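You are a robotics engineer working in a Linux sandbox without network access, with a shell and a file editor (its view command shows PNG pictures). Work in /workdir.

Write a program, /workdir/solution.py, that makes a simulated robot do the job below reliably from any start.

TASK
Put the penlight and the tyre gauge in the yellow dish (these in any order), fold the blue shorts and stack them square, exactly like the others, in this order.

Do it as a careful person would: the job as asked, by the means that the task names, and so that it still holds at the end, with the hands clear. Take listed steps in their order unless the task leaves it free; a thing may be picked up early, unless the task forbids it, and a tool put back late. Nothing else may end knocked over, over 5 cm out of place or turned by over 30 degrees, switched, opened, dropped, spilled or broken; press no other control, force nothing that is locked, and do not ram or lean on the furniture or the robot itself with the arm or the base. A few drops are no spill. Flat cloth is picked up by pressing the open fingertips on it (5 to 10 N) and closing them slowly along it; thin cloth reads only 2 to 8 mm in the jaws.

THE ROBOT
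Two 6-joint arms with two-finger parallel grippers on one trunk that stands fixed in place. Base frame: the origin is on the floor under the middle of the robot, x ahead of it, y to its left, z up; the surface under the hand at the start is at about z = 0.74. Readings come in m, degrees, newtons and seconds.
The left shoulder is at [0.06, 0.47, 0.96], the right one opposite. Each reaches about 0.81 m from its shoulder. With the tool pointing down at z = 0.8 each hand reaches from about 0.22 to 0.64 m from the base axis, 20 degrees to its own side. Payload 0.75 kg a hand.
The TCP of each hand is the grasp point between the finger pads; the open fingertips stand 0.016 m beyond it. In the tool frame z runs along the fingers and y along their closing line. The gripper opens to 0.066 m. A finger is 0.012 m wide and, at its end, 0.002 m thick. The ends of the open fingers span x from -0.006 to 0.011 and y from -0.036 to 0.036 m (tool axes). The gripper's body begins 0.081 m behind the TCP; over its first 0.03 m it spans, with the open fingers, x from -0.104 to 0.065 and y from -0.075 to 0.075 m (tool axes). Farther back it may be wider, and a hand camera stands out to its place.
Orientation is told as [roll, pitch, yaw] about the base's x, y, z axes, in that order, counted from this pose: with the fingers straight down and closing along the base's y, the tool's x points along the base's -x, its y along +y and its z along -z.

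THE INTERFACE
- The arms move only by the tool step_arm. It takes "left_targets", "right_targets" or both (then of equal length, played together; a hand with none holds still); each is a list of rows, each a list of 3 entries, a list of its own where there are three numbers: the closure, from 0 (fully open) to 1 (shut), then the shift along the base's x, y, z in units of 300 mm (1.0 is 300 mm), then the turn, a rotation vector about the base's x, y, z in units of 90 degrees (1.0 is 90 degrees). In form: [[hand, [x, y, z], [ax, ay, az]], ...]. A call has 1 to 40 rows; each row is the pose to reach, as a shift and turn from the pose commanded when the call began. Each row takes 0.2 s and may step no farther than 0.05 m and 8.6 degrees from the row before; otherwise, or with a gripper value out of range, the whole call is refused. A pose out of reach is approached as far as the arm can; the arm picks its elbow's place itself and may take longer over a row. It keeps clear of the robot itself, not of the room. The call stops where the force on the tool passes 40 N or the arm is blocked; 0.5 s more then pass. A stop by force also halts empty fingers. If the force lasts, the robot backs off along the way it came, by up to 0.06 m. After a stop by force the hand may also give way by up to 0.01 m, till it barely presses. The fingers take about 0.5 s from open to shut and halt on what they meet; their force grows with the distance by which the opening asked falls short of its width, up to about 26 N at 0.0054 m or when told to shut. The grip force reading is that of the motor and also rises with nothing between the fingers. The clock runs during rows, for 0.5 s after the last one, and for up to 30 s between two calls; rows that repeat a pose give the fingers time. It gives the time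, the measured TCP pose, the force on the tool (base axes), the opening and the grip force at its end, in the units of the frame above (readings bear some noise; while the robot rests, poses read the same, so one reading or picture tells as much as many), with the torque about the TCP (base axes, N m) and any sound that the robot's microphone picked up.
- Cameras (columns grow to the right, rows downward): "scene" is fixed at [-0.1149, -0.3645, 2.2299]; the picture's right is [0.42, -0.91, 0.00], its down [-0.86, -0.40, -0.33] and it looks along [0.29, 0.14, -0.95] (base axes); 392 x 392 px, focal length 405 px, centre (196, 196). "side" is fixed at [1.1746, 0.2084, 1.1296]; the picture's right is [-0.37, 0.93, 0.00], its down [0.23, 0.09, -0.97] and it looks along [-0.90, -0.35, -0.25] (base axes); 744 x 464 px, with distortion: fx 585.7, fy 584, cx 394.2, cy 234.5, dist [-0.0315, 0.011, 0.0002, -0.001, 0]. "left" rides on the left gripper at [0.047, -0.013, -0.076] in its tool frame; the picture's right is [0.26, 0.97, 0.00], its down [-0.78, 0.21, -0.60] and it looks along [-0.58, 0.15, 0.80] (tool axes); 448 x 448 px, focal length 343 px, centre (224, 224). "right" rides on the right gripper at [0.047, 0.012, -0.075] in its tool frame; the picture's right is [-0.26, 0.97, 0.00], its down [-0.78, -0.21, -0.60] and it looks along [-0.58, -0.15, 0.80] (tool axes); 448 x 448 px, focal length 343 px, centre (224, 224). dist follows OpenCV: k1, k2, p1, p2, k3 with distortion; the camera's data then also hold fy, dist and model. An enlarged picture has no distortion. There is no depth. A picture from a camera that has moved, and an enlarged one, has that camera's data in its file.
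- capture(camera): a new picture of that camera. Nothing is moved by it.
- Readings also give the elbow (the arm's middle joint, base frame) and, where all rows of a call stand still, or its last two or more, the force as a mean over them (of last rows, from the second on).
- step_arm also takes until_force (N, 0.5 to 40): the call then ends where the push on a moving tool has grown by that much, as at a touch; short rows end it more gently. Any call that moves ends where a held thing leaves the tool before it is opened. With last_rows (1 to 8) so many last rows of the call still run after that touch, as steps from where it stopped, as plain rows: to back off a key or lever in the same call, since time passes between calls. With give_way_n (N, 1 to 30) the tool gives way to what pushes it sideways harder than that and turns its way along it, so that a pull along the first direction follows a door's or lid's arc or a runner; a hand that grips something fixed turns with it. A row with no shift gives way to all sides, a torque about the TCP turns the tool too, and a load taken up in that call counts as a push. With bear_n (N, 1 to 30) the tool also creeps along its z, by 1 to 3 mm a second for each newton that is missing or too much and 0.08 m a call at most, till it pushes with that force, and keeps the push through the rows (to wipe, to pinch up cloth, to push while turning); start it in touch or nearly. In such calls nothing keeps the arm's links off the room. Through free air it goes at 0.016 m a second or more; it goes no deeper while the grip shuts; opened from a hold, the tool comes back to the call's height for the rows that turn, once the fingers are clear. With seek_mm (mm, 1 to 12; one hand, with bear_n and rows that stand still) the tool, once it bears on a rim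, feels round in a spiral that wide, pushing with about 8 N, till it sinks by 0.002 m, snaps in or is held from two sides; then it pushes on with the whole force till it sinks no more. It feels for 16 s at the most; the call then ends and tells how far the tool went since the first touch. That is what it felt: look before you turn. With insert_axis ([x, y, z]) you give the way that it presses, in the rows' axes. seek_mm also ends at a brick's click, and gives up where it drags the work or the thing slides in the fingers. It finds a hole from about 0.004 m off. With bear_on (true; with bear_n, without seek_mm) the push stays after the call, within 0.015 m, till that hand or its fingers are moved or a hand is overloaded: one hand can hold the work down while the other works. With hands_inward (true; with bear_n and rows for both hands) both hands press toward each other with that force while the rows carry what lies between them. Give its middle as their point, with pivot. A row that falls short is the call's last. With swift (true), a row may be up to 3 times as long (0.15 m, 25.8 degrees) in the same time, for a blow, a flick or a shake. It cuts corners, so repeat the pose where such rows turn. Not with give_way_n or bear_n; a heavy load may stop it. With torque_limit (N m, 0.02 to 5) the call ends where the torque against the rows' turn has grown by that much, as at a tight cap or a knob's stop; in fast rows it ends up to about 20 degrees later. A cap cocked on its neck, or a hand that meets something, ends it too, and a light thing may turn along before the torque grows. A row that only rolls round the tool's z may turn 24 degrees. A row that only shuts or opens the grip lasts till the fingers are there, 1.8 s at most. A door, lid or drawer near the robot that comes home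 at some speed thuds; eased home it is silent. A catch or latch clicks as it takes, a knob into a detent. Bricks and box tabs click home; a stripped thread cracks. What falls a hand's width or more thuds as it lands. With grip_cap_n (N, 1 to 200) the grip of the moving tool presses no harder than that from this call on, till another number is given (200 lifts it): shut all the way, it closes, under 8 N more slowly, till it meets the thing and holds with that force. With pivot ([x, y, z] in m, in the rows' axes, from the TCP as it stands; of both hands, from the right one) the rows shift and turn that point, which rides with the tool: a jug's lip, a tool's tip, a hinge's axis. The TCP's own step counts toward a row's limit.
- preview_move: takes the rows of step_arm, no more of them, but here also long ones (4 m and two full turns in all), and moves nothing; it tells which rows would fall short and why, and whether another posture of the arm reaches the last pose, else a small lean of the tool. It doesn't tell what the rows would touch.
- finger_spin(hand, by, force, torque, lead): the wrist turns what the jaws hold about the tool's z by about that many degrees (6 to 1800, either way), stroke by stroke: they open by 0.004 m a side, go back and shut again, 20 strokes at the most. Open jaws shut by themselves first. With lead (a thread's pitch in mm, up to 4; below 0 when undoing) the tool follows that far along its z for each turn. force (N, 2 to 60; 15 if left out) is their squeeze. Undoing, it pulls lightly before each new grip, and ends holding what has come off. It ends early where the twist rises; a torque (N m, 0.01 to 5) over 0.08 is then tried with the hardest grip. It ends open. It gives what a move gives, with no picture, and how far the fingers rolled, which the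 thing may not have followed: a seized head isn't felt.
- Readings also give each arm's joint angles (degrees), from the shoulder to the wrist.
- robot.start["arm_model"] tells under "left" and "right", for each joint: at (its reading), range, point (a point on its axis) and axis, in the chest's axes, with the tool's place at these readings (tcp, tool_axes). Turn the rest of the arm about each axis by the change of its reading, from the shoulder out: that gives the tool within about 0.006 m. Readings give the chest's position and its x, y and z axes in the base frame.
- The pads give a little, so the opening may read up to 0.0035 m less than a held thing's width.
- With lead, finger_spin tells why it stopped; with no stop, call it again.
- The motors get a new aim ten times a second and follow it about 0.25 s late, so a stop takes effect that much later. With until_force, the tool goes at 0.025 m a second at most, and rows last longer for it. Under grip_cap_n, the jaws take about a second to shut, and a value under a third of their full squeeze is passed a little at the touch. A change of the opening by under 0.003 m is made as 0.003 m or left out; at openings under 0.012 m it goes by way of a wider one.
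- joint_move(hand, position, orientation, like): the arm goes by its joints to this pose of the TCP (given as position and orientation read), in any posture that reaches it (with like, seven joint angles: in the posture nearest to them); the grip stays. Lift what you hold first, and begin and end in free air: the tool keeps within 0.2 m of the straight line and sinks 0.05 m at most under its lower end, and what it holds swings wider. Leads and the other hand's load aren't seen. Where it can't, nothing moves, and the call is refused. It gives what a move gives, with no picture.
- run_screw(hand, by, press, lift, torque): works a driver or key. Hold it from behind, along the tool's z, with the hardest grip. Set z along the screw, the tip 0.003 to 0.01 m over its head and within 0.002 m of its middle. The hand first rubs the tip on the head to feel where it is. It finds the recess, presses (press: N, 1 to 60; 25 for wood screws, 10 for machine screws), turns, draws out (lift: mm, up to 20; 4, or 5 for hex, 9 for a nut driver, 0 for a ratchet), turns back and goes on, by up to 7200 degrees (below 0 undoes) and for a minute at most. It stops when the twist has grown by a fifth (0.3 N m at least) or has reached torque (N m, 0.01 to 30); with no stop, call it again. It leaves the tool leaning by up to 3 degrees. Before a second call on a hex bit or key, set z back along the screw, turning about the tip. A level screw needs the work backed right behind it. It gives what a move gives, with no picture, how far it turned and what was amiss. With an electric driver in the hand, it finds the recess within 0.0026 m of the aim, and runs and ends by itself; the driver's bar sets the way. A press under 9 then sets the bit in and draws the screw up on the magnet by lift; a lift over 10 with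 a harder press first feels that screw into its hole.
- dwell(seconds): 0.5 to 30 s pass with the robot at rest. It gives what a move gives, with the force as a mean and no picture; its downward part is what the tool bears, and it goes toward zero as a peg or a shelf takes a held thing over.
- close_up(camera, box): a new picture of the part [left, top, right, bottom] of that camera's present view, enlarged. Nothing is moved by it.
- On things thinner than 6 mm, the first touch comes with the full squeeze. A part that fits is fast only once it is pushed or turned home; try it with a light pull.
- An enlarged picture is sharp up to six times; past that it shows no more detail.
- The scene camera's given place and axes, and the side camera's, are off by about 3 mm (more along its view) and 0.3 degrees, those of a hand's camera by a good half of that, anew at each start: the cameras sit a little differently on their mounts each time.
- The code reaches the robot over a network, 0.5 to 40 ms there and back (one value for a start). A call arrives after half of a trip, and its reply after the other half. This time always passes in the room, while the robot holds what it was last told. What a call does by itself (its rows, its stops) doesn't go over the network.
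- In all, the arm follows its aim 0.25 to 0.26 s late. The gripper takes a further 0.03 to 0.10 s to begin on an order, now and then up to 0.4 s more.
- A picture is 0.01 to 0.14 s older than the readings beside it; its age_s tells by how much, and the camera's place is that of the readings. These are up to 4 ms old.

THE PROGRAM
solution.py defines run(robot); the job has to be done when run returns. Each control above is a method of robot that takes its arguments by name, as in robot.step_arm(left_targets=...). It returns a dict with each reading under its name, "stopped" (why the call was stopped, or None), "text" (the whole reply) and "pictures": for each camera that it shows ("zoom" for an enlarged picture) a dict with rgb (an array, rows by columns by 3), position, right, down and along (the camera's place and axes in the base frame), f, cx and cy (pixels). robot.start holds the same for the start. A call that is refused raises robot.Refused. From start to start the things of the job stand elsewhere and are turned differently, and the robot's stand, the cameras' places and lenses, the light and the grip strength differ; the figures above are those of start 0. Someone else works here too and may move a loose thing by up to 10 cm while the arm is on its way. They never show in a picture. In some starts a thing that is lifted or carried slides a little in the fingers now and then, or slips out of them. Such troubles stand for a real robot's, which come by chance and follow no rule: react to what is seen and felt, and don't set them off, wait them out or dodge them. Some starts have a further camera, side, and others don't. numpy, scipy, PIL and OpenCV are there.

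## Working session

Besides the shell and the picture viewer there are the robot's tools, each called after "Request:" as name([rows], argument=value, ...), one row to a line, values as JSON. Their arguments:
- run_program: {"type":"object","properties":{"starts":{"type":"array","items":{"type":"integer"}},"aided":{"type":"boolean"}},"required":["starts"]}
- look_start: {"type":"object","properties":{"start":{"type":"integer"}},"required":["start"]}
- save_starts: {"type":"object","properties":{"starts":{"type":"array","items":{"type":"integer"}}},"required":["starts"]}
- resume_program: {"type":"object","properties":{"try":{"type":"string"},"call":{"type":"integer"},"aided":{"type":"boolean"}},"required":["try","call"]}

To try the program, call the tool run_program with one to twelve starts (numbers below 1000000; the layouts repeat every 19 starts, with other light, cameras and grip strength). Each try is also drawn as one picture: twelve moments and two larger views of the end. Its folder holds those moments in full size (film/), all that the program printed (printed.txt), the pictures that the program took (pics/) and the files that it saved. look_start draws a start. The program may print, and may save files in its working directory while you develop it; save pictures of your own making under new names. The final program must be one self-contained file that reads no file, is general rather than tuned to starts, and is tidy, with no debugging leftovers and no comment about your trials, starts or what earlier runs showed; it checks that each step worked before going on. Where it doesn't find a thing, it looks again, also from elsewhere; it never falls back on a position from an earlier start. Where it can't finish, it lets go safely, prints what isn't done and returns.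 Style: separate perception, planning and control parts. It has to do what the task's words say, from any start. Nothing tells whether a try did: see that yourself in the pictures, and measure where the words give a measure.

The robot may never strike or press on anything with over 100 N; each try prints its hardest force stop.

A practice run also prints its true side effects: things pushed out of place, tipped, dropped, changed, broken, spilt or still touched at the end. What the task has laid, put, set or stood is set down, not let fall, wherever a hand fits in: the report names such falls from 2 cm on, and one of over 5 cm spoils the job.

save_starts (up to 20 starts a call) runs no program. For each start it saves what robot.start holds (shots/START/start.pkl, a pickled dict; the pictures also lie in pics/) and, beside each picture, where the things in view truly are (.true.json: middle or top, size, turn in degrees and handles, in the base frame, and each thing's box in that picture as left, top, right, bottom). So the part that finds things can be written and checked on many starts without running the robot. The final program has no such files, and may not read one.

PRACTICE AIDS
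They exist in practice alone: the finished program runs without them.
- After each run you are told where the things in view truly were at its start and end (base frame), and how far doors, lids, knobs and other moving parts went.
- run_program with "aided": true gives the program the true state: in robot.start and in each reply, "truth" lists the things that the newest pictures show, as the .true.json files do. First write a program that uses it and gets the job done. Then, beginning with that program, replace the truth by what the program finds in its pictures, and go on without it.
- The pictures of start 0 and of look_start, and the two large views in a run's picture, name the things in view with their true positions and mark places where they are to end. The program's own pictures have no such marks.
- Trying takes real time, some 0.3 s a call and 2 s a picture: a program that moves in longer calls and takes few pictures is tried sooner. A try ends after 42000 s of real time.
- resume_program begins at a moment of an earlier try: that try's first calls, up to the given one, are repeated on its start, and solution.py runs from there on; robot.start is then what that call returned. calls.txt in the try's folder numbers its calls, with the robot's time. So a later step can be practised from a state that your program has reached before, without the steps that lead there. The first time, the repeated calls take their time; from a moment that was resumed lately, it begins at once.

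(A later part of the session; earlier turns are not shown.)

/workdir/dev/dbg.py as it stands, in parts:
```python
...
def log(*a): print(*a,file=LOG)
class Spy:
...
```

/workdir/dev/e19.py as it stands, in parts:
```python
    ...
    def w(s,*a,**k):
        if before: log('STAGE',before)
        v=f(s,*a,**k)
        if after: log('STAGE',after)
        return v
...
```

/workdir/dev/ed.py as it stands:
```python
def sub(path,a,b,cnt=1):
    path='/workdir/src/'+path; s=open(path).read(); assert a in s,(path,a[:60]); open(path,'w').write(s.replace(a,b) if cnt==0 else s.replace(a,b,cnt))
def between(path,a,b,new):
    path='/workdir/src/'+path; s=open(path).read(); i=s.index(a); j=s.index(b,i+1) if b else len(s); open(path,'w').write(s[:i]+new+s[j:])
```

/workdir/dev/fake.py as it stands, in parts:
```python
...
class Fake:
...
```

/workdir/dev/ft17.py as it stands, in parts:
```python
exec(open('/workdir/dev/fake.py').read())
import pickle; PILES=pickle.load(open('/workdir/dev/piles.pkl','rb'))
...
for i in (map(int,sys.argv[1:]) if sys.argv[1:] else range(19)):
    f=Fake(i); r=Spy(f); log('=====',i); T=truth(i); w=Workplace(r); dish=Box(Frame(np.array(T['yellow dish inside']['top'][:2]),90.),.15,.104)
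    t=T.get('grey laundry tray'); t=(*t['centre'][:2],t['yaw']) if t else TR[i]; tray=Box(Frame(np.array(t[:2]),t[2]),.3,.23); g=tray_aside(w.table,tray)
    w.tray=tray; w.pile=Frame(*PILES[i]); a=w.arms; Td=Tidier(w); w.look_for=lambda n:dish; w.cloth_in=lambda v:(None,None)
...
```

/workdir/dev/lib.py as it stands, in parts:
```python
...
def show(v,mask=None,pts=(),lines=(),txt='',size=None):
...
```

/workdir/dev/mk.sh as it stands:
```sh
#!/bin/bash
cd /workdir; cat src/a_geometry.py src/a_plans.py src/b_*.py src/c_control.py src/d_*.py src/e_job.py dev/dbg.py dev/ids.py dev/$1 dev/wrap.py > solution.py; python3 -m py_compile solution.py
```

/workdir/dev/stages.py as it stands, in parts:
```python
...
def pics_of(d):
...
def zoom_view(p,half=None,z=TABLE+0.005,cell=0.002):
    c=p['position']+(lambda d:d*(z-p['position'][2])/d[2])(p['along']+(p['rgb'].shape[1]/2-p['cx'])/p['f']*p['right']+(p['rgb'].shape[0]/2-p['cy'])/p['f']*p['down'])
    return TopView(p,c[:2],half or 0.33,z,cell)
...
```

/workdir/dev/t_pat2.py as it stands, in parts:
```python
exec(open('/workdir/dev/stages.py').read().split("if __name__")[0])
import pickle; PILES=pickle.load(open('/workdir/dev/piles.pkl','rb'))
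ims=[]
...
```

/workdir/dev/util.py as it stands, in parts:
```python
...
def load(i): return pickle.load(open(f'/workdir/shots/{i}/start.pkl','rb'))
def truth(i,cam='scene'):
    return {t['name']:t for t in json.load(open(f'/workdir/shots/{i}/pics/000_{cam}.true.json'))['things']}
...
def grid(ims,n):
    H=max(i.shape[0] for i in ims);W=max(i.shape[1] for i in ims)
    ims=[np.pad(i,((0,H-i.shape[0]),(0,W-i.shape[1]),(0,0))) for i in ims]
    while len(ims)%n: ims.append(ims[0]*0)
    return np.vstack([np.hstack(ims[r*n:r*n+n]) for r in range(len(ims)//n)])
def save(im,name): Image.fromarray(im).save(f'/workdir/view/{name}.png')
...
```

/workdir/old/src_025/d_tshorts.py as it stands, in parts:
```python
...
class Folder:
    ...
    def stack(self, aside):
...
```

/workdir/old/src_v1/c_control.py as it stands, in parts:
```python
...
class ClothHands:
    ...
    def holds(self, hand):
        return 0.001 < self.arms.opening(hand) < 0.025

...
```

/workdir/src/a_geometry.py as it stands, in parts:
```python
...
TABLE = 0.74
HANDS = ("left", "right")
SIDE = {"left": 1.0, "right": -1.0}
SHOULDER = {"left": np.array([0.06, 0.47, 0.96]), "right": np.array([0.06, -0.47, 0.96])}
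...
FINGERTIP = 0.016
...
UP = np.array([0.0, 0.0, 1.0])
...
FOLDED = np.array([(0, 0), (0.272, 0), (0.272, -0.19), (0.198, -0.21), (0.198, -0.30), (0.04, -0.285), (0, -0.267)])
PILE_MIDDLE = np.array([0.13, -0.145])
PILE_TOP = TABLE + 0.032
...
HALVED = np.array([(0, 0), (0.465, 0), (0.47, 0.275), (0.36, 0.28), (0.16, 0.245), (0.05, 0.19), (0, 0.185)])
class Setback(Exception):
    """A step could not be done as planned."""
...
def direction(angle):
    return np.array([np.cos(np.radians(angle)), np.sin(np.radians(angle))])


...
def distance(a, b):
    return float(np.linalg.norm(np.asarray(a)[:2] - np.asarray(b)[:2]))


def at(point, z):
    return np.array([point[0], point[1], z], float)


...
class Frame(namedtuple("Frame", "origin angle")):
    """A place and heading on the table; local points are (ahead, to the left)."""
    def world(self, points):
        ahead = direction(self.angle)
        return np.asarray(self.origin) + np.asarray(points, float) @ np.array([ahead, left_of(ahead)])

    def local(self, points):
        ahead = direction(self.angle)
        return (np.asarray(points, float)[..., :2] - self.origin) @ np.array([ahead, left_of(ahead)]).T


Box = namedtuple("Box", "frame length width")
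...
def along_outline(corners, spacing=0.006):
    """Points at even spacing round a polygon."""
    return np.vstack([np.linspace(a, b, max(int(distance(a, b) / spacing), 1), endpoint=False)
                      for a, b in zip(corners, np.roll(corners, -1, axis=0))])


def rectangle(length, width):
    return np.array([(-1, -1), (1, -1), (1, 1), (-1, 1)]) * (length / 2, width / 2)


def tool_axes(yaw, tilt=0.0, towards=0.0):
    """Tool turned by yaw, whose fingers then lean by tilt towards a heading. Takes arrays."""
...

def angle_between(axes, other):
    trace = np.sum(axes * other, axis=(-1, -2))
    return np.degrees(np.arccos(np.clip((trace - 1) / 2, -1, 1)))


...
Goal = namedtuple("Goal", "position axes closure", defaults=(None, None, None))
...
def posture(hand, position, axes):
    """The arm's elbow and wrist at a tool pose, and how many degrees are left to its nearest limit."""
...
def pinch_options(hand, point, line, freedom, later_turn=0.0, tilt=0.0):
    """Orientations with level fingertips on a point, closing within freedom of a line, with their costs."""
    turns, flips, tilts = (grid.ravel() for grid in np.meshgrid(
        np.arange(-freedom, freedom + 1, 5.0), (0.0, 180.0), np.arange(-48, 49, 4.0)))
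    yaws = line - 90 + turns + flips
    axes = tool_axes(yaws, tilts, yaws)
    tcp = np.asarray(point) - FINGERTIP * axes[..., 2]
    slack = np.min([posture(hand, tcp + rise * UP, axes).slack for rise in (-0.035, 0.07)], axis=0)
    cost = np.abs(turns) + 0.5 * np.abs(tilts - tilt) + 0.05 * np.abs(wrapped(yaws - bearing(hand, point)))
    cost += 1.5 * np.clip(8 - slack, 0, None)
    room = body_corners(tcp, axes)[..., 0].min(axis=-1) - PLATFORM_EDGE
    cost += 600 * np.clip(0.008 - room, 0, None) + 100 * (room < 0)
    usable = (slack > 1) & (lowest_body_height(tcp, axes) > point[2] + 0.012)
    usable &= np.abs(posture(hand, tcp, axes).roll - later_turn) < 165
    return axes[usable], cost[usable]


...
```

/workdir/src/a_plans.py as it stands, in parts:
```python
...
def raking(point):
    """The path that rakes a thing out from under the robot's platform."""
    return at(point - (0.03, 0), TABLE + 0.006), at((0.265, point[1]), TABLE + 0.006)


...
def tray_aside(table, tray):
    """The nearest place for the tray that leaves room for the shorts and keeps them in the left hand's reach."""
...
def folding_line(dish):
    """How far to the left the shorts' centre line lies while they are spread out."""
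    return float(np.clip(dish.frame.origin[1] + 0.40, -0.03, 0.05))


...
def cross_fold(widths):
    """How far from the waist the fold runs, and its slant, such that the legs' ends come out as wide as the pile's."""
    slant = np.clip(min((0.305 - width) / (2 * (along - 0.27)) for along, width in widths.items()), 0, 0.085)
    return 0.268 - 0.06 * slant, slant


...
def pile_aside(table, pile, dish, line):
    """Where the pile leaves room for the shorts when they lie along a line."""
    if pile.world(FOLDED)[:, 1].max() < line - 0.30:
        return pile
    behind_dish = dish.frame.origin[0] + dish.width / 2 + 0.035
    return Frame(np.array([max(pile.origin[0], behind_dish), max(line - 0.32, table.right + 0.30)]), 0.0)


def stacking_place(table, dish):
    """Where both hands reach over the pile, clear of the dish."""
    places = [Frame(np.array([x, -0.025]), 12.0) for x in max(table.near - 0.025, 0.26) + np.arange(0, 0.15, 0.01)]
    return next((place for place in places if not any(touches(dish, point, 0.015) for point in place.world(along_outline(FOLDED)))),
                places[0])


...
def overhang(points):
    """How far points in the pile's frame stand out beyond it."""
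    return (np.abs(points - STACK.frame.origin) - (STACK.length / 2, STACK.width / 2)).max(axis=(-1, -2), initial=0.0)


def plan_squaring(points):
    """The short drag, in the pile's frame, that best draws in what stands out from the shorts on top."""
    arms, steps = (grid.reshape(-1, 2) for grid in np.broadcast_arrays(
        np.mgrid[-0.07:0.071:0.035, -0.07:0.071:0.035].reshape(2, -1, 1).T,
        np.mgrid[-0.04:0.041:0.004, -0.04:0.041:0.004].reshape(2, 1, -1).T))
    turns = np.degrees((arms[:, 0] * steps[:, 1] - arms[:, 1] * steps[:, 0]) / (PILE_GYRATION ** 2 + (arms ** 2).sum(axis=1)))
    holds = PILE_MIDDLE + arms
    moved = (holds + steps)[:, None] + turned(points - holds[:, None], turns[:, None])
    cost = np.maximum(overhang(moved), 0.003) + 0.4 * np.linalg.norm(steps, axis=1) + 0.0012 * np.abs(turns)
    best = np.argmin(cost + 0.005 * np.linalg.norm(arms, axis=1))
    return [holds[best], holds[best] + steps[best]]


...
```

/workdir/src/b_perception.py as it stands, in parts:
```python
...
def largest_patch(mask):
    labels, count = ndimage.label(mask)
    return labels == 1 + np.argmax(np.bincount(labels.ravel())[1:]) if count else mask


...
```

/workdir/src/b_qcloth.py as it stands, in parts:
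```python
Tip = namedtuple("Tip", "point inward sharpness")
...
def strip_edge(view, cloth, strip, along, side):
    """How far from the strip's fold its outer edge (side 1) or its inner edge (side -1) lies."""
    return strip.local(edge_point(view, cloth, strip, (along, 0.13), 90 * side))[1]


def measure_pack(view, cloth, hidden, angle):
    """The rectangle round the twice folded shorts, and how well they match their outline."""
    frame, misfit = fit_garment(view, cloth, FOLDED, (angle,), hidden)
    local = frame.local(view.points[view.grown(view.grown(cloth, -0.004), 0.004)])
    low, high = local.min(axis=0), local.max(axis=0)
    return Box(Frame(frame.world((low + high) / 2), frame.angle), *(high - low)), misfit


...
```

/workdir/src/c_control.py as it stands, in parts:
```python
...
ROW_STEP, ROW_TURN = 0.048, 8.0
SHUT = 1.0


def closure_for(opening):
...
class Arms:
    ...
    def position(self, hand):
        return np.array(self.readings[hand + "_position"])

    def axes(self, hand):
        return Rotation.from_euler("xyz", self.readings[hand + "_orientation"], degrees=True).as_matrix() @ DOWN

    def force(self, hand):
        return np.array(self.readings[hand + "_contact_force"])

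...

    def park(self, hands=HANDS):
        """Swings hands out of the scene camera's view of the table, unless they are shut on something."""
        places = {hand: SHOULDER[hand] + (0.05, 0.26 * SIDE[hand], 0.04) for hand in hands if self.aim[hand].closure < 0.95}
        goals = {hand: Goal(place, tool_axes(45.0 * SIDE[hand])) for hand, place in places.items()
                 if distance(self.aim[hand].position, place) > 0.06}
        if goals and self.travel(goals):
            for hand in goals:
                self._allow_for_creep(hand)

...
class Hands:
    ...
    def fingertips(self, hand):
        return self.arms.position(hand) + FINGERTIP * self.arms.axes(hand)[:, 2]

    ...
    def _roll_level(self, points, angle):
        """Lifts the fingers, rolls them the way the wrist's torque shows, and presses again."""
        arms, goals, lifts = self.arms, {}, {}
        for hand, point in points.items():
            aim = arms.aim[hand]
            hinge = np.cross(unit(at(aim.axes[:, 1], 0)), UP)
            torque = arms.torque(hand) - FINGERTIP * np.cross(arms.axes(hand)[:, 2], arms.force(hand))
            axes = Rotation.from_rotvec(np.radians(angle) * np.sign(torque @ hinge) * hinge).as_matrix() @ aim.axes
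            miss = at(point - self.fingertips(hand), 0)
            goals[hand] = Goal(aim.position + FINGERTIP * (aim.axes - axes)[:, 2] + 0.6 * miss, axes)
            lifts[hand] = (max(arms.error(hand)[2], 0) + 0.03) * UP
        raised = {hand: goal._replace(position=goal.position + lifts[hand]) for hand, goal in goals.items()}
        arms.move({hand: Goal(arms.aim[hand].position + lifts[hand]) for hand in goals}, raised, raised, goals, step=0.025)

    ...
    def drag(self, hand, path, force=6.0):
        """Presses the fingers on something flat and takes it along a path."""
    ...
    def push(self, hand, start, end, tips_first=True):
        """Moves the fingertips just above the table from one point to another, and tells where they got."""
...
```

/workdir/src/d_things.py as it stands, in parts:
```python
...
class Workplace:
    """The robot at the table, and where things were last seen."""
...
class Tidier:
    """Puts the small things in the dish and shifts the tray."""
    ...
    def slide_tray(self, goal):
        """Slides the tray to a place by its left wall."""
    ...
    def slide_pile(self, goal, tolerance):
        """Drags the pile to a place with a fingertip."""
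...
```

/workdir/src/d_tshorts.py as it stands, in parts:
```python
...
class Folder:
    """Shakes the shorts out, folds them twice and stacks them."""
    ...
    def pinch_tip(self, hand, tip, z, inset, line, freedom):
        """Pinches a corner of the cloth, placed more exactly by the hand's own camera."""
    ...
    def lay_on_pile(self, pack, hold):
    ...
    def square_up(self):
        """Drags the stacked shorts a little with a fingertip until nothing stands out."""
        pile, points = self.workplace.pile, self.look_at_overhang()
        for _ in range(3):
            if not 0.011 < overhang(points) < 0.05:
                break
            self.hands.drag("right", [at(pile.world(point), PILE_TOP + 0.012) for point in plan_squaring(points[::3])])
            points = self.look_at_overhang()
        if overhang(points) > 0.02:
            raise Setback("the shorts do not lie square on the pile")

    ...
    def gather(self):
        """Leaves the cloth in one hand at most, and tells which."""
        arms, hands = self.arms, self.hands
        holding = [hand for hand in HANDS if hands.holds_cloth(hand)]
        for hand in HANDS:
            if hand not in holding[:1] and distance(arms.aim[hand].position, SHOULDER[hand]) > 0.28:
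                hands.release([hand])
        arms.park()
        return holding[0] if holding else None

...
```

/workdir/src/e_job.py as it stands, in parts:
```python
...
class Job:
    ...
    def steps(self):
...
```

```bash
cd /workdir && cat > dev/ft19.py <<'EOF'
exec(open('/workdir/dev/fake.py').read())
import pickle; PILES=pickle.load(open('/workdir/dev/piles.pkl','rb'))
TR={2:(.665,.421,-2),4:(.6,.48,8),8:(.64,.48,0),13:(.645,.47,-6)}
for i in (map(int,sys.argv[1:]) if sys.argv[1:] else range(19)):
    f=Fake(i); r=Spy(f); log('=====',i); T=truth(i); w=Workplace(r); dish=Box(Frame(np.array(T['yellow dish inside']['top'][:2]),90.),.15,.104)
    t=T.get('grey laundry tray'); t=(*t['centre'][:2],t['yaw']) if t else TR[i]; tray=Box(Frame(np.array(t[:2]),t[2]),.3,.23); g=tray_aside(w.table,tray)
    w.tray=tray; w.pile=Frame(*PILES[i]); a=w.arms; Td=Tidier(w); w.look_for=lambda n:dish
    def las(*x,**k): a.park(); return None,None
    w.look_at_shorts=las
    seq=iter([tray,tray._replace(frame=Frame(g,t[2]))]); w.look_at_tray=lambda:next(seq); tray=tray._replace(frame=Frame(g,t[2]))
    def lp(goal): a.park(); w.pile=goal
    w.look_at_pile=lp; tip_near=lambda v,p:Tip(p,None,1); line=folding_line(dish); pa=pile_aside(w.table,w.pile,dish,line); E=[]
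    def go(name,fn):
        log('STAGE',name)
        try: return fn()
        except Exception as ex:
            import traceback; E.append(name+':'+repr(ex)+str([l.name for l in traceback.extract_tb(ex.__traceback__)][2:5]))
    go('room',lambda:(Td.slide_tray(g),Td.slide_pile(pa,0.03))); F=Folder(w,line)
    go('corner',lambda:F.pinch_tip('left',Tip(tray.frame.world((-0.05,0.105)),np.array([0,-1.]),1),0.747,0.026,t[2]+90,10))
    F.second_corner=lambda:Tip(a.position('left')[:2]+(0.115,-0.075),direction(160),1); w.hands.stretch=lambda l:{0.38:0.335,0.45:0.41,0.26:0.205}[l]
    go('spread',F.spread_waistband); sp=w.hands.span; w.hands.span=lambda:0.33; go('flat',F.lay_flat); w.hands.span=sp
    inner_hem_corners=lambda v,c,g:np.array([(F.front+.015,line-.008),(F.front+.015,line+.008)])
    class V:
        def coloured(s,c): return None
    w.cameras.hand_view=lambda *x,**k:V()
    far_edge=lambda v,c:Frame(np.array([0.56,line]),0.)
    go('halve',F.halve)
    x0=max(F.near+0.035,0.275)-0.03
    measure_strip=lambda v,c:(Frame(np.array([x0,0.235]),-90.),0.); strip_edge=lambda v,c,s,al,side:0. if side<0 else 0.245+0.1*(al-0.16)
    def cp(aside,hold):
        a.park(); fr=Frame(aside.world((0.105,-0.02)),5.); return Box(fr,.28,.305),hold[:2]+(-0.012,0)
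    F.check_pack=cp
    x=go('across',F.fold_across); go('fetch',lambda:Td.slide_pile(stacking_place(w.table,dish),0.02))
    if x: go('stack',lambda:F.lay_on_pile(*x))
    a.park(); go('square',lambda:w.hands.drag('right',[at(w.pile.world(p),PILE_TOP+.012) for p in ((.2,-.075),(.22,-.06))]))
    def nf(): a.park(); raise Setback('x')
    w.find_shorts=nf
    go('off',F.take_off_pile); go('down',F.put_down); a.park()
    go('rpinch',lambda:F.pinch_tip('right',Tip(np.array([.45,-.15]),np.array([0,1.]),1),0.744,0.017,55,40)); go('rdown',F.put_down); a.park()
    go('rake',lambda:w.hands.push('right',*raking(np.array([0.225,-0.3])),tips_first=False)); a.park()
    go('rakel',lambda:w.hands.push('left',*raking(np.array([0.225,0.1])),tips_first=False)); a.park()
    print(i,round(f.t),np.array(w.table).round(2),g.round(2),round(line,2),(pa.origin-PILES[i][0]).round(2),E,flush=True)
EOF
time python3 dev/ft19.py 2>&1 | cut -c1-400; grep -B1 -E "BAD" /tmp/fk/log.txt | grep -v '^--' | cut -c1-110 | head -60
```

```text
0 298 [ 0.24  0.47 -0.93  0.26] [0.69 0.35] -0.03 [0. 0.] []
1 304 [ 0.19  0.82 -0.6   0.26] [0.53 0.55] 0.05 [ 0.   -0.17] []
2 274 [ 0.33  0.77 -0.56  0.36] [0.66 0.55] 0.03 [ 0.   -0.03] ["square:Setback('the right hand does not reach [ 0.65 -0.06  0.8 ]')['drag', 'approach', 'orient']"]
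3 298 [ 0.18  0.6  -0.82  0.26] [0.74 0.44] -0.03 [0. 0.] []
4 309 [ 0.28  0.71 -0.72  0.31] [0.6  0.56] -0.02 [ 0.   -0.06] []
5 306 [ 0.18  0.72 -0.68  0.26] [0.49 0.55] -0.02 [ 0.04 -0.12] []
6 299 [ 0.19  0.59 -0.82  0.26] [0.74 0.41] -0.03 [0. 0.] []
7 299 [ 0.28  0.62 -0.82  0.31] [0.78 0.41] -0.03 [0. 0.] []
8 290 [ 0.34  0.76 -0.66  0.36] [0.64 0.55] 0.03 [ 0.   -0.09] ["square:Setback('the right hand does not reach [ 0.65 -0.06  0.8 ]')['drag', 'approach', 'orient']"]
9 308 [ 0.18  0.7  -0.72  0.26] [0.56 0.55] -0.02 [ 0.  -0.2] []
10 298 [ 0.26  0.61 -0.83  0.29] [0.78 0.42] -0.03 [0. 0.] []
11 297 [ 0.18  0.55 -0.86  0.26] [0.73 0.4 ] -0.03 [0. 0.] []
12 309 [ 0.23  0.66 -0.77  0.26] [0.77 0.44] -0.03 [ 0.   -0.09] []
13 308 [ 0.33  0.76 -0.66  0.35] [0.64 0.55] 0.03 [ 0.   -0.18] []
14 297 [ 0.23  0.56 -0.86  0.26] [0.69 0.39] -0.03 [0. 0.] []
15 308 [ 0.28  0.72 -0.71  0.31] [0.61 0.55] -0.02 [ 0.   -0.05] []
16 297 [ 0.25  0.66 -0.77  0.27] [0.75 0.46] -0.03 [0. 0.] []
17 310 [ 0.23  0.56 -0.81  0.26] [0.74 0.42] -0.03 [ 0.   -0.04] []
18 299 [ 0.18  0.5  -0.92  0.26] [0.69 0.36] -0.03 [0. 0.] []
#58 [119.2 rt2] _roll_level<rl | l [ 0.268 -0.02   0.756] e[0 0 0] F[  0 -10  12] o0.056 g25 y-5 t13 | r [ 0.4
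    >> BAD {'right': -1}
#59 [120.9 rt2] _roll_level<rl | l [ 0.268 -0.02   0.756] e[0 0 0] F[  0 -10  12] o0.056 g25 y-6 t14 | r [ 0.4
    >> BAD {'right': -3}
#60 [121.6 rt2] shut<pinch | l [ 0.268 -0.02   0.756] e[0 0 0] F[  0 -10  12] o0.005 g25 y-6 t14 | r [ 0.456 -
    >> BAD {'right': -3}
#61 [122.9 rt2] pinch<take_cross_fold | l [ 0.268 -0.02   0.826] e[0 0 0] F[  0 -10  12] o0.005 g25 y-6 t14 | 
    >> BAD {'right': -1}
#49 [96.1 rt5] _roll_level<rl | l [0.525 0.049 0.749] e[0 0 0] F[  0 -10  12] o0.045 g25 y-6 t17
    >> BAD {'left': -2}
#50 [97.8 rt5] _roll_level<rl | l [0.525 0.049 0.749] e[0 0 0] F[  0 -10  12] o0.045 g25 y-6 t17
    >> BAD {'left': -3}
#51 [98.5 rt5] shut<pinch | l [0.525 0.049 0.749] e[0 0 0] F[  0 -10  12] o0.005 g25 y-6 t17
    >> BAD {'left': -3}
#52 [99.4 rt5] pinch<take_waist_middle | l [0.525 0.049 0.774] e[0 0 0] F[  0 -10  12] o0.005 g25 y-6 t17
    >> BAD {'left': -2}
#62 [127.2 rt5] _roll_level<rl | l [ 0.268 -0.02   0.756] e[0 0 0] F[  0 -10  12] o0.056 g25 y-5 t13 | r [ 0.4
    >> BAD {'right': -1}
#63 [128.9 rt5] _roll_level<rl | l [ 0.268 -0.02   0.756] e[0 0 0] F[  0 -10  12] o0.056 g25 y-6 t14 | r [ 0.4
    >> BAD {'right': -3}
#64 [129.6 rt5] shut<pinch | l [ 0.268 -0.02   0.756] e[0 0 0] F[  0 -10  12] o0.005 g25 y-6 t14 | r [ 0.456 -
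    >> BAD {'right': -3}
#65 [130.9 rt5] pinch<take_cross_fold | l [ 0.268 -0.02   0.826] e[0 0 0] F[  0 -10  12] o0.005 g25 y-6 t14 | 
    >> BAD {'right': -1}
#43 [83.7 rt8] _roll_level<rl | l [0.524 0.029 0.748] e[0 0 0] F[  0 -10  12] o0.045 g25 y-11 t21
    >> BAD {'left': -1}
#44 [85.4 rt8] _roll_level<rl | l [0.524 0.029 0.748] e[0 0 0] F[  0 -10  12] o0.045 g25 y-11 t21
    >> BAD {'left': -3}
#45 [86.1 rt8] shut<pinch | l [0.524 0.029 0.748] e[0 0 0] F[  0 -10  12] o0.005 g25 y-11 t21
    >> BAD {'left': -3}
#46 [87.0 rt8] pinch<take_waist_middle | l [0.524 0.029 0.773] e[0 0 0] F[  0 -10  12] o0.005 g25 y-11 t21
    >> BAD {'left': -1}
#56 [114.6 rt9] _roll_level<rl | l [ 0.354 -0.019  0.751] e[0 0 0] F[  0 -10  12] o0.056 g25 y-7 t40 | r [ 0.5
    >> BAD {'right': -1}
#57 [116.3 rt9] _roll_level<rl | l [ 0.354 -0.019  0.751] e[0 0 0] F[  0 -10  12] o0.056 g25 y-7 t41 | r [ 0.5
    >> BAD {'right': -2}
#58 [117.0 rt9] shut<pinch | l [ 0.354 -0.019  0.751] e[0 0 0] F[  0 -10  12] o0.005 g25 y-7 t41 | r [ 0.544 -
    >> BAD {'right': -2}
#59 [118.3 rt9] pinch<take_cross_fold | l [ 0.354 -0.019  0.821] e[0 0 0] F[  0 -10  12] o0.005 g25 y-7 t41 | 
    >> BAD {'right': 0}
#58 [119.4 rt12] _roll_level<rl | l [ 0.268 -0.02   0.756] e[0 0 0] F[  0 -10  12] o0.056 g25 y-5 t13 | r [ 0.
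    >> BAD {'right': -1}
#59 [121.1 rt12] _roll_level<rl | l [ 0.268 -0.02   0.756] e[0 0 0] F[  0 -10  12] o0.056 g25 y-6 t14 | r [ 0.
    >> BAD {'right': -3}
#60 [121.8 rt12] shut<pinch | l [ 0.268 -0.02   0.756] e[0 0 0] F[  0 -10  12] o0.005 g25 y-6 t14 | r [ 0.456 
    >> BAD {'right': -3}
#61 [123.1 rt12] pinch<take_cross_fold | l [ 0.268 -0.02   0.826] e[0 0 0] F[  0 -10  12] o0.005 g25 y-6 t14 |
    >> BAD {'right': -1}
#64 [130.0 rt16] _roll_level<rl | l [ 0.307 -0.019  0.753] e[0 0 0] F[  0 -10  12] o0.056 g25 y-7 t32 | r [ 0.
    >> BAD {'right': -3}
#65 [131.7 rt16] _roll_level<rl | l [ 0.307 -0.02   0.753] e[0 0 0] F[  0 -10  12] o0.056 g25 y-7 t33 | r [ 0.
    >> BAD {'right': -6}
#66 [132.4 rt16] shut<pinch | l [ 0.307 -0.02   0.753] e[0 0 0] F[  0 -10  12] o0.005 g25 y-7 t33 | r [ 0.498 
    >> BAD {'right': -6}
#67 [133.7 rt16] pinch<take_cross_fold | l [ 0.307 -0.02   0.823] e[0 0 0] F[  0 -10  12] o0.005 g25 y-7 t33 |
    >> BAD {'right': -4}
#64 [128.6 rt20] _roll_level<rl | l [ 0.268 -0.02   0.756] e[0 0 0] F[  0 -10  12] o0.056 g25 y-5 t13 | r [ 0.
    >> BAD {'right': -1}
#65 [130.3 rt20] _roll_level<rl | l [ 0.268 -0.02   0.756] e[0 0 0] F[  0 -10  12] o0.056 g25 y-6 t14 | r [ 0.
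    >> BAD {'right': -3}
real	1m10.806s
user	1m7.146s
sys	0m1.839s
```

```bash
cd /workdir && cat > /tmp/e.py <<'EOF'
exec(open('/workdir/dev/ed.py').read())
sub('a_geometry.py','''    cost += 1.5 * np.clip(8 - slack, 0, None)
    room = body''','''    rolled = [posture(hand, *rolled_about_tips(tcp - 0.02 * UP, axes, angle)).slack for angle in (-6, 6)]
    cost += 1.5 * np.clip(8 - slack, 0, None) + np.clip(2 - np.min(rolled, axis=0), 0, None)
    room = body''')
sub('a_geometry.py','''def angle_between(axes, other):''','''def hinge_of(axes):
    """The level direction across the closing line."""
    hinge = np.cross(axes[..., 1], UP)
    return hinge / np.linalg.norm(hinge, axis=-1, keepdims=True)


def rolled_about_tips(position, axes, angle):
    """The tool's pose after one fingertip has been raised and the other lowered."""
    rolled = Rotation.from_rotvec(np.radians(angle) * hinge_of(axes)).as_matrix() @ axes
    return position + FINGERTIP * (axes - rolled)[..., 2], rolled


def angle_between(axes, other):''')
between('c_control.py','''            aim = arms.aim[hand]
            hinge =''','''            lifts[hand] =''','''            aim = arms.aim[hand]
            torque = arms.torque(hand) - FINGERTIP * np.cross(arms.axes(hand)[:, 2], arms.force(hand))
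            position = aim.position + 0.6 * at(point - self.fingertips(hand), 0)
            rolled = rolled_about_tips(position, aim.axes, angle * np.sign(torque @ hinge_of(aim.axes)))
            slack = min(posture(hand, rolled[0] + rise * UP, rolled[1]).slack for rise in (-0.01, 0.07))
            goals[hand] = Goal(*rolled) if slack > 0.5 else Goal(aim.position, aim.axes)
''')
sub('a_plans.py','def plan_squaring(points):','def plan_squaring(pile, points):')
sub('a_plans.py','''    """The short drag, in the pile's frame, that best draws in what stands out from the shorts on top."""''','''    """The short drag that best draws in the points of the shorts that stand out, given in the pile's frame."""''')
sub('a_plans.py','''    best = np.argmin(cost + 0.005 * np.linalg.norm(arms, axis=1))
    return [holds[best], holds[best] + steps[best]]''','''    paths = pile.world(np.stack([holds, holds + steps], axis=1))
    reach = np.linalg.norm(paths - SHOULDER["right"][:2], axis=-1).max(axis=1)
    return paths[np.argmin(cost + 0.005 * np.linalg.norm(arms, axis=1) + (reach - 0.68).clip(0))]''')
sub('d_tshorts.py','[at(pile.world(point), PILE_TOP + 0.012) for point in plan_squaring(points[::3])]','[at(point, PILE_TOP + 0.012) for point in plan_squaring(pile, points[::3])]')
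EOF
python3 /tmp/e.py && sed -i 's/((.2,-.075),(.22,-.06))/((.13,-.145),(.15,-.13))/' dev/ft19.py && dev/mk.sh e19.py && time python3 dev/ft19.py 2>&1 | cut -c1-300 | grep -v '\[\]$'; grep -B1 -E "BAD|=====" /tmp/fk/log.txt | grep -v '^--' | grep -v -E "park|^#.*capture"| cut -c1-150 | head -80
```

```text
===== 0
===== 1
===== 2
===== 3
===== 4
===== 5
===== 6
===== 7
===== 8
#11 [15.3 rt29] withdraw<let_go | l [0.634 0.665 0.884] e[0 0 0] F[  0 -10  12] o0.030000000000000002 g25 y0 t4
    >> BAD {'left': -1}
===== 9
===== 10
===== 11
===== 12
===== 13
#11 [15.7 rt48] withdraw<let_go | l [0.645 0.666 0.883] e[0 0 0] F[  0 -10  12] o0.030000000000000002 g25 y-6 t8
    >> BAD {'left': -1}
===== 14
===== 15
===== 16
===== 17
===== 18
real	1m10.116s
user	1m7.745s
sys	0m1.932s
```

```bash
cd /workdir && cat > dev/t_new.py <<'EOF'
exec(open('/workdir/dev/stages.py').read().split("if __name__")[0])
ims=[]
for s in (76,77,80,81,83,89,94):
    d=f'/workdir/runs/025_start{s}'; P=pics_of(d)
    try:
        q=[q for q in P if q['stage']=='hung' and q['cam']=='zoom'][-1]; v=zoom_view(pic(q['file']),0.3); c=largest_patch(v.coloured('blue')&(v.points[...,1]>-0.27))
        F=far_edge(v,c); ims.append(show(v,c,pts=[F.origin,F.world((-0.03,0))],txt=f'{s} {F.angle:.0f}',size=250))
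        q=[q for q in P if q['stage']=='halved' and q['cam']=='zoom'][0]; v=zoom_view(pic(q['file']),0.33,TABLE+0.01); c=largest_patch(v.coloured('blue')&(v.points[...,1]>-0.27))
        S,m=measure_strip(v,c); W={a:strip_edge(v,c,S,a,1) for a in (0.36,0.4,0.44)}; al,sl=cross_fold(W); pts=[]
        for hand,inset in (("left",0.026),("right",0.043)):
            ac=strip_edge(v,c,S,al,-SIDE[hand])+SIDE[hand]*inset; pts.append(S.world((al+sl*(ac-0.135),ac)))
        ims.append(show(v,c,pts=pts,lines=[S.world(HALVED)],txt=f'{m:.3f} {np.array(list(W.values())).round(3)} {sl:.2f}',size=250))
        q=[q for q in P if q['stage']=='packed' and q['cam']=='zoom'][0]; v=zoom_view(pic(q['file']),0.26,TABLE+0.015,0.0015); c=largest_patch(v.coloured('blue')&(v.points[...,1]>0))
        B,m=measure_pack(v,c,None,5.); ims.append(show(v,c,lines=[B.frame.world(rectangle(B.length,B.width))],txt=f'{m:.3f} {B.length:.3f} {B.width:.3f}',size=250))
    except Exception as e: import traceback; traceback.print_exc()
save(grid(ims,6),'a')
import time
pile=Frame(np.array([.26,-.025]),12.)
for off,an in (((0.02,0),0),((0,0.025),0),((0,0),6),((-0.02,-0.02),-4)):
    pts=Frame(PILE_MIDDLE+off,an).world(along_outline(FOLDED)-PILE_MIDDLE); t=time.time(); print(off,an,overhang(pts),pile.local(plan_squaring(pile,pts[::3])),time.time()-t)
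print(overhang(np.zeros((0,2))))
EOF
python3 dev/t_new.py
```

```text
(0.02, 0) 0 0.017000000000000015 [[ 0.13  -0.145]
 [ 0.114 -0.145]] 0.059920310974121094
(0, 0.025) 0 0.02099999999999999 [[ 0.13  -0.145]
 [ 0.13  -0.165]] 0.02838301658630371
(0, 0) 6 0.011444473571685265 [[ 0.2   -0.145]
 [ 0.204 -0.149]] 0.031462907791137695
(-0.02, -0.02) -4 0.025193616330560442 [[ 0.095 -0.18 ]
 [ 0.115 -0.172]] 0.030832529067993164
0.0
```

View /workdir/view/a.png

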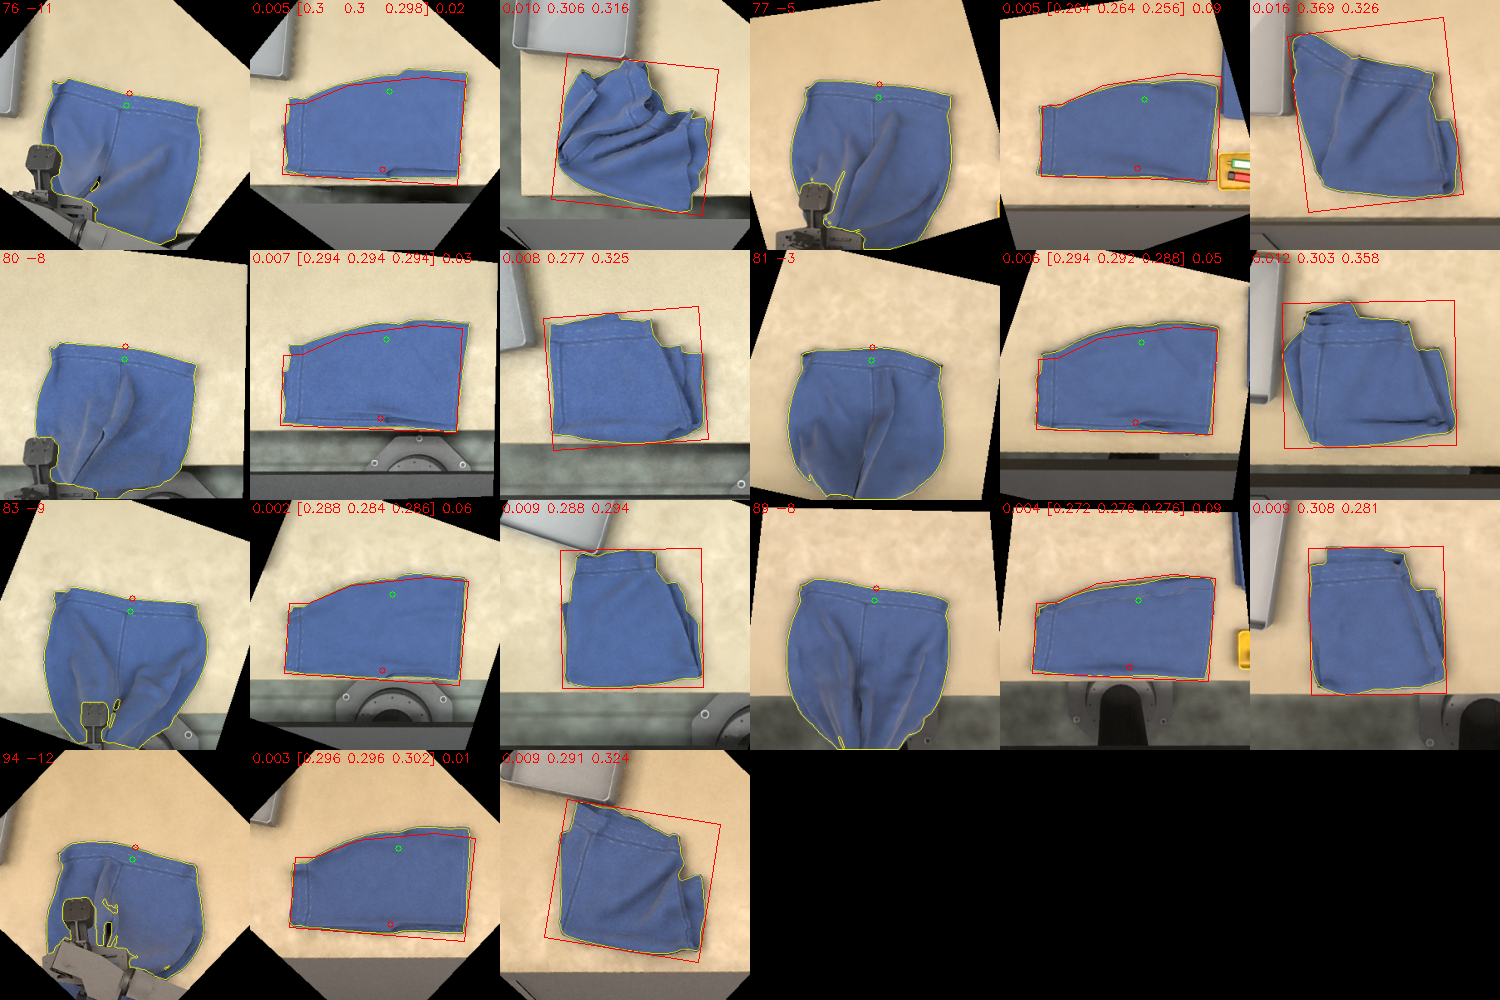

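```bash
cd /workdir && cat > /tmp/e.py <<'EOF'
exec(open('/workdir/dev/ed.py').read())
between('c_control.py','''    def park(self''','''        if goals and self.travel''','''    def is_parked(self, hand):
        return distance(self.aim[hand].position, PARKING[hand].position) < 0.06

    def park(self, hands=HANDS):
        """Swings hands out of the scene camera's view of the table, unless they are shut on something."""
        goals = {hand: PARKING[hand] for hand in hands if self.aim[hand].closure < 0.95 and not self.is_parked(hand)}
''')
sub('c_control.py','SHUT = 1.0\n','SHUT = 1.0\nPARKING = {hand: Goal(SHOULDER[hand] + (0.05, 0.26 * SIDE[hand], 0.04), tool_axes(45.0 * SIDE[hand])) for hand in HANDS}\n')
sub('d_tshorts.py','distance(arms.aim[hand].position, SHOULDER[hand]) > 0.28','not arms.is_parked(hand)')
EOF
python3 /tmp/e.py && dev/mk.sh e19.py && python3 dev/ft19.py 0
```

```text
0 297 [ 0.24  0.47 -0.93  0.26] [0.69 0.35] -0.03 [0. 0.] []
```

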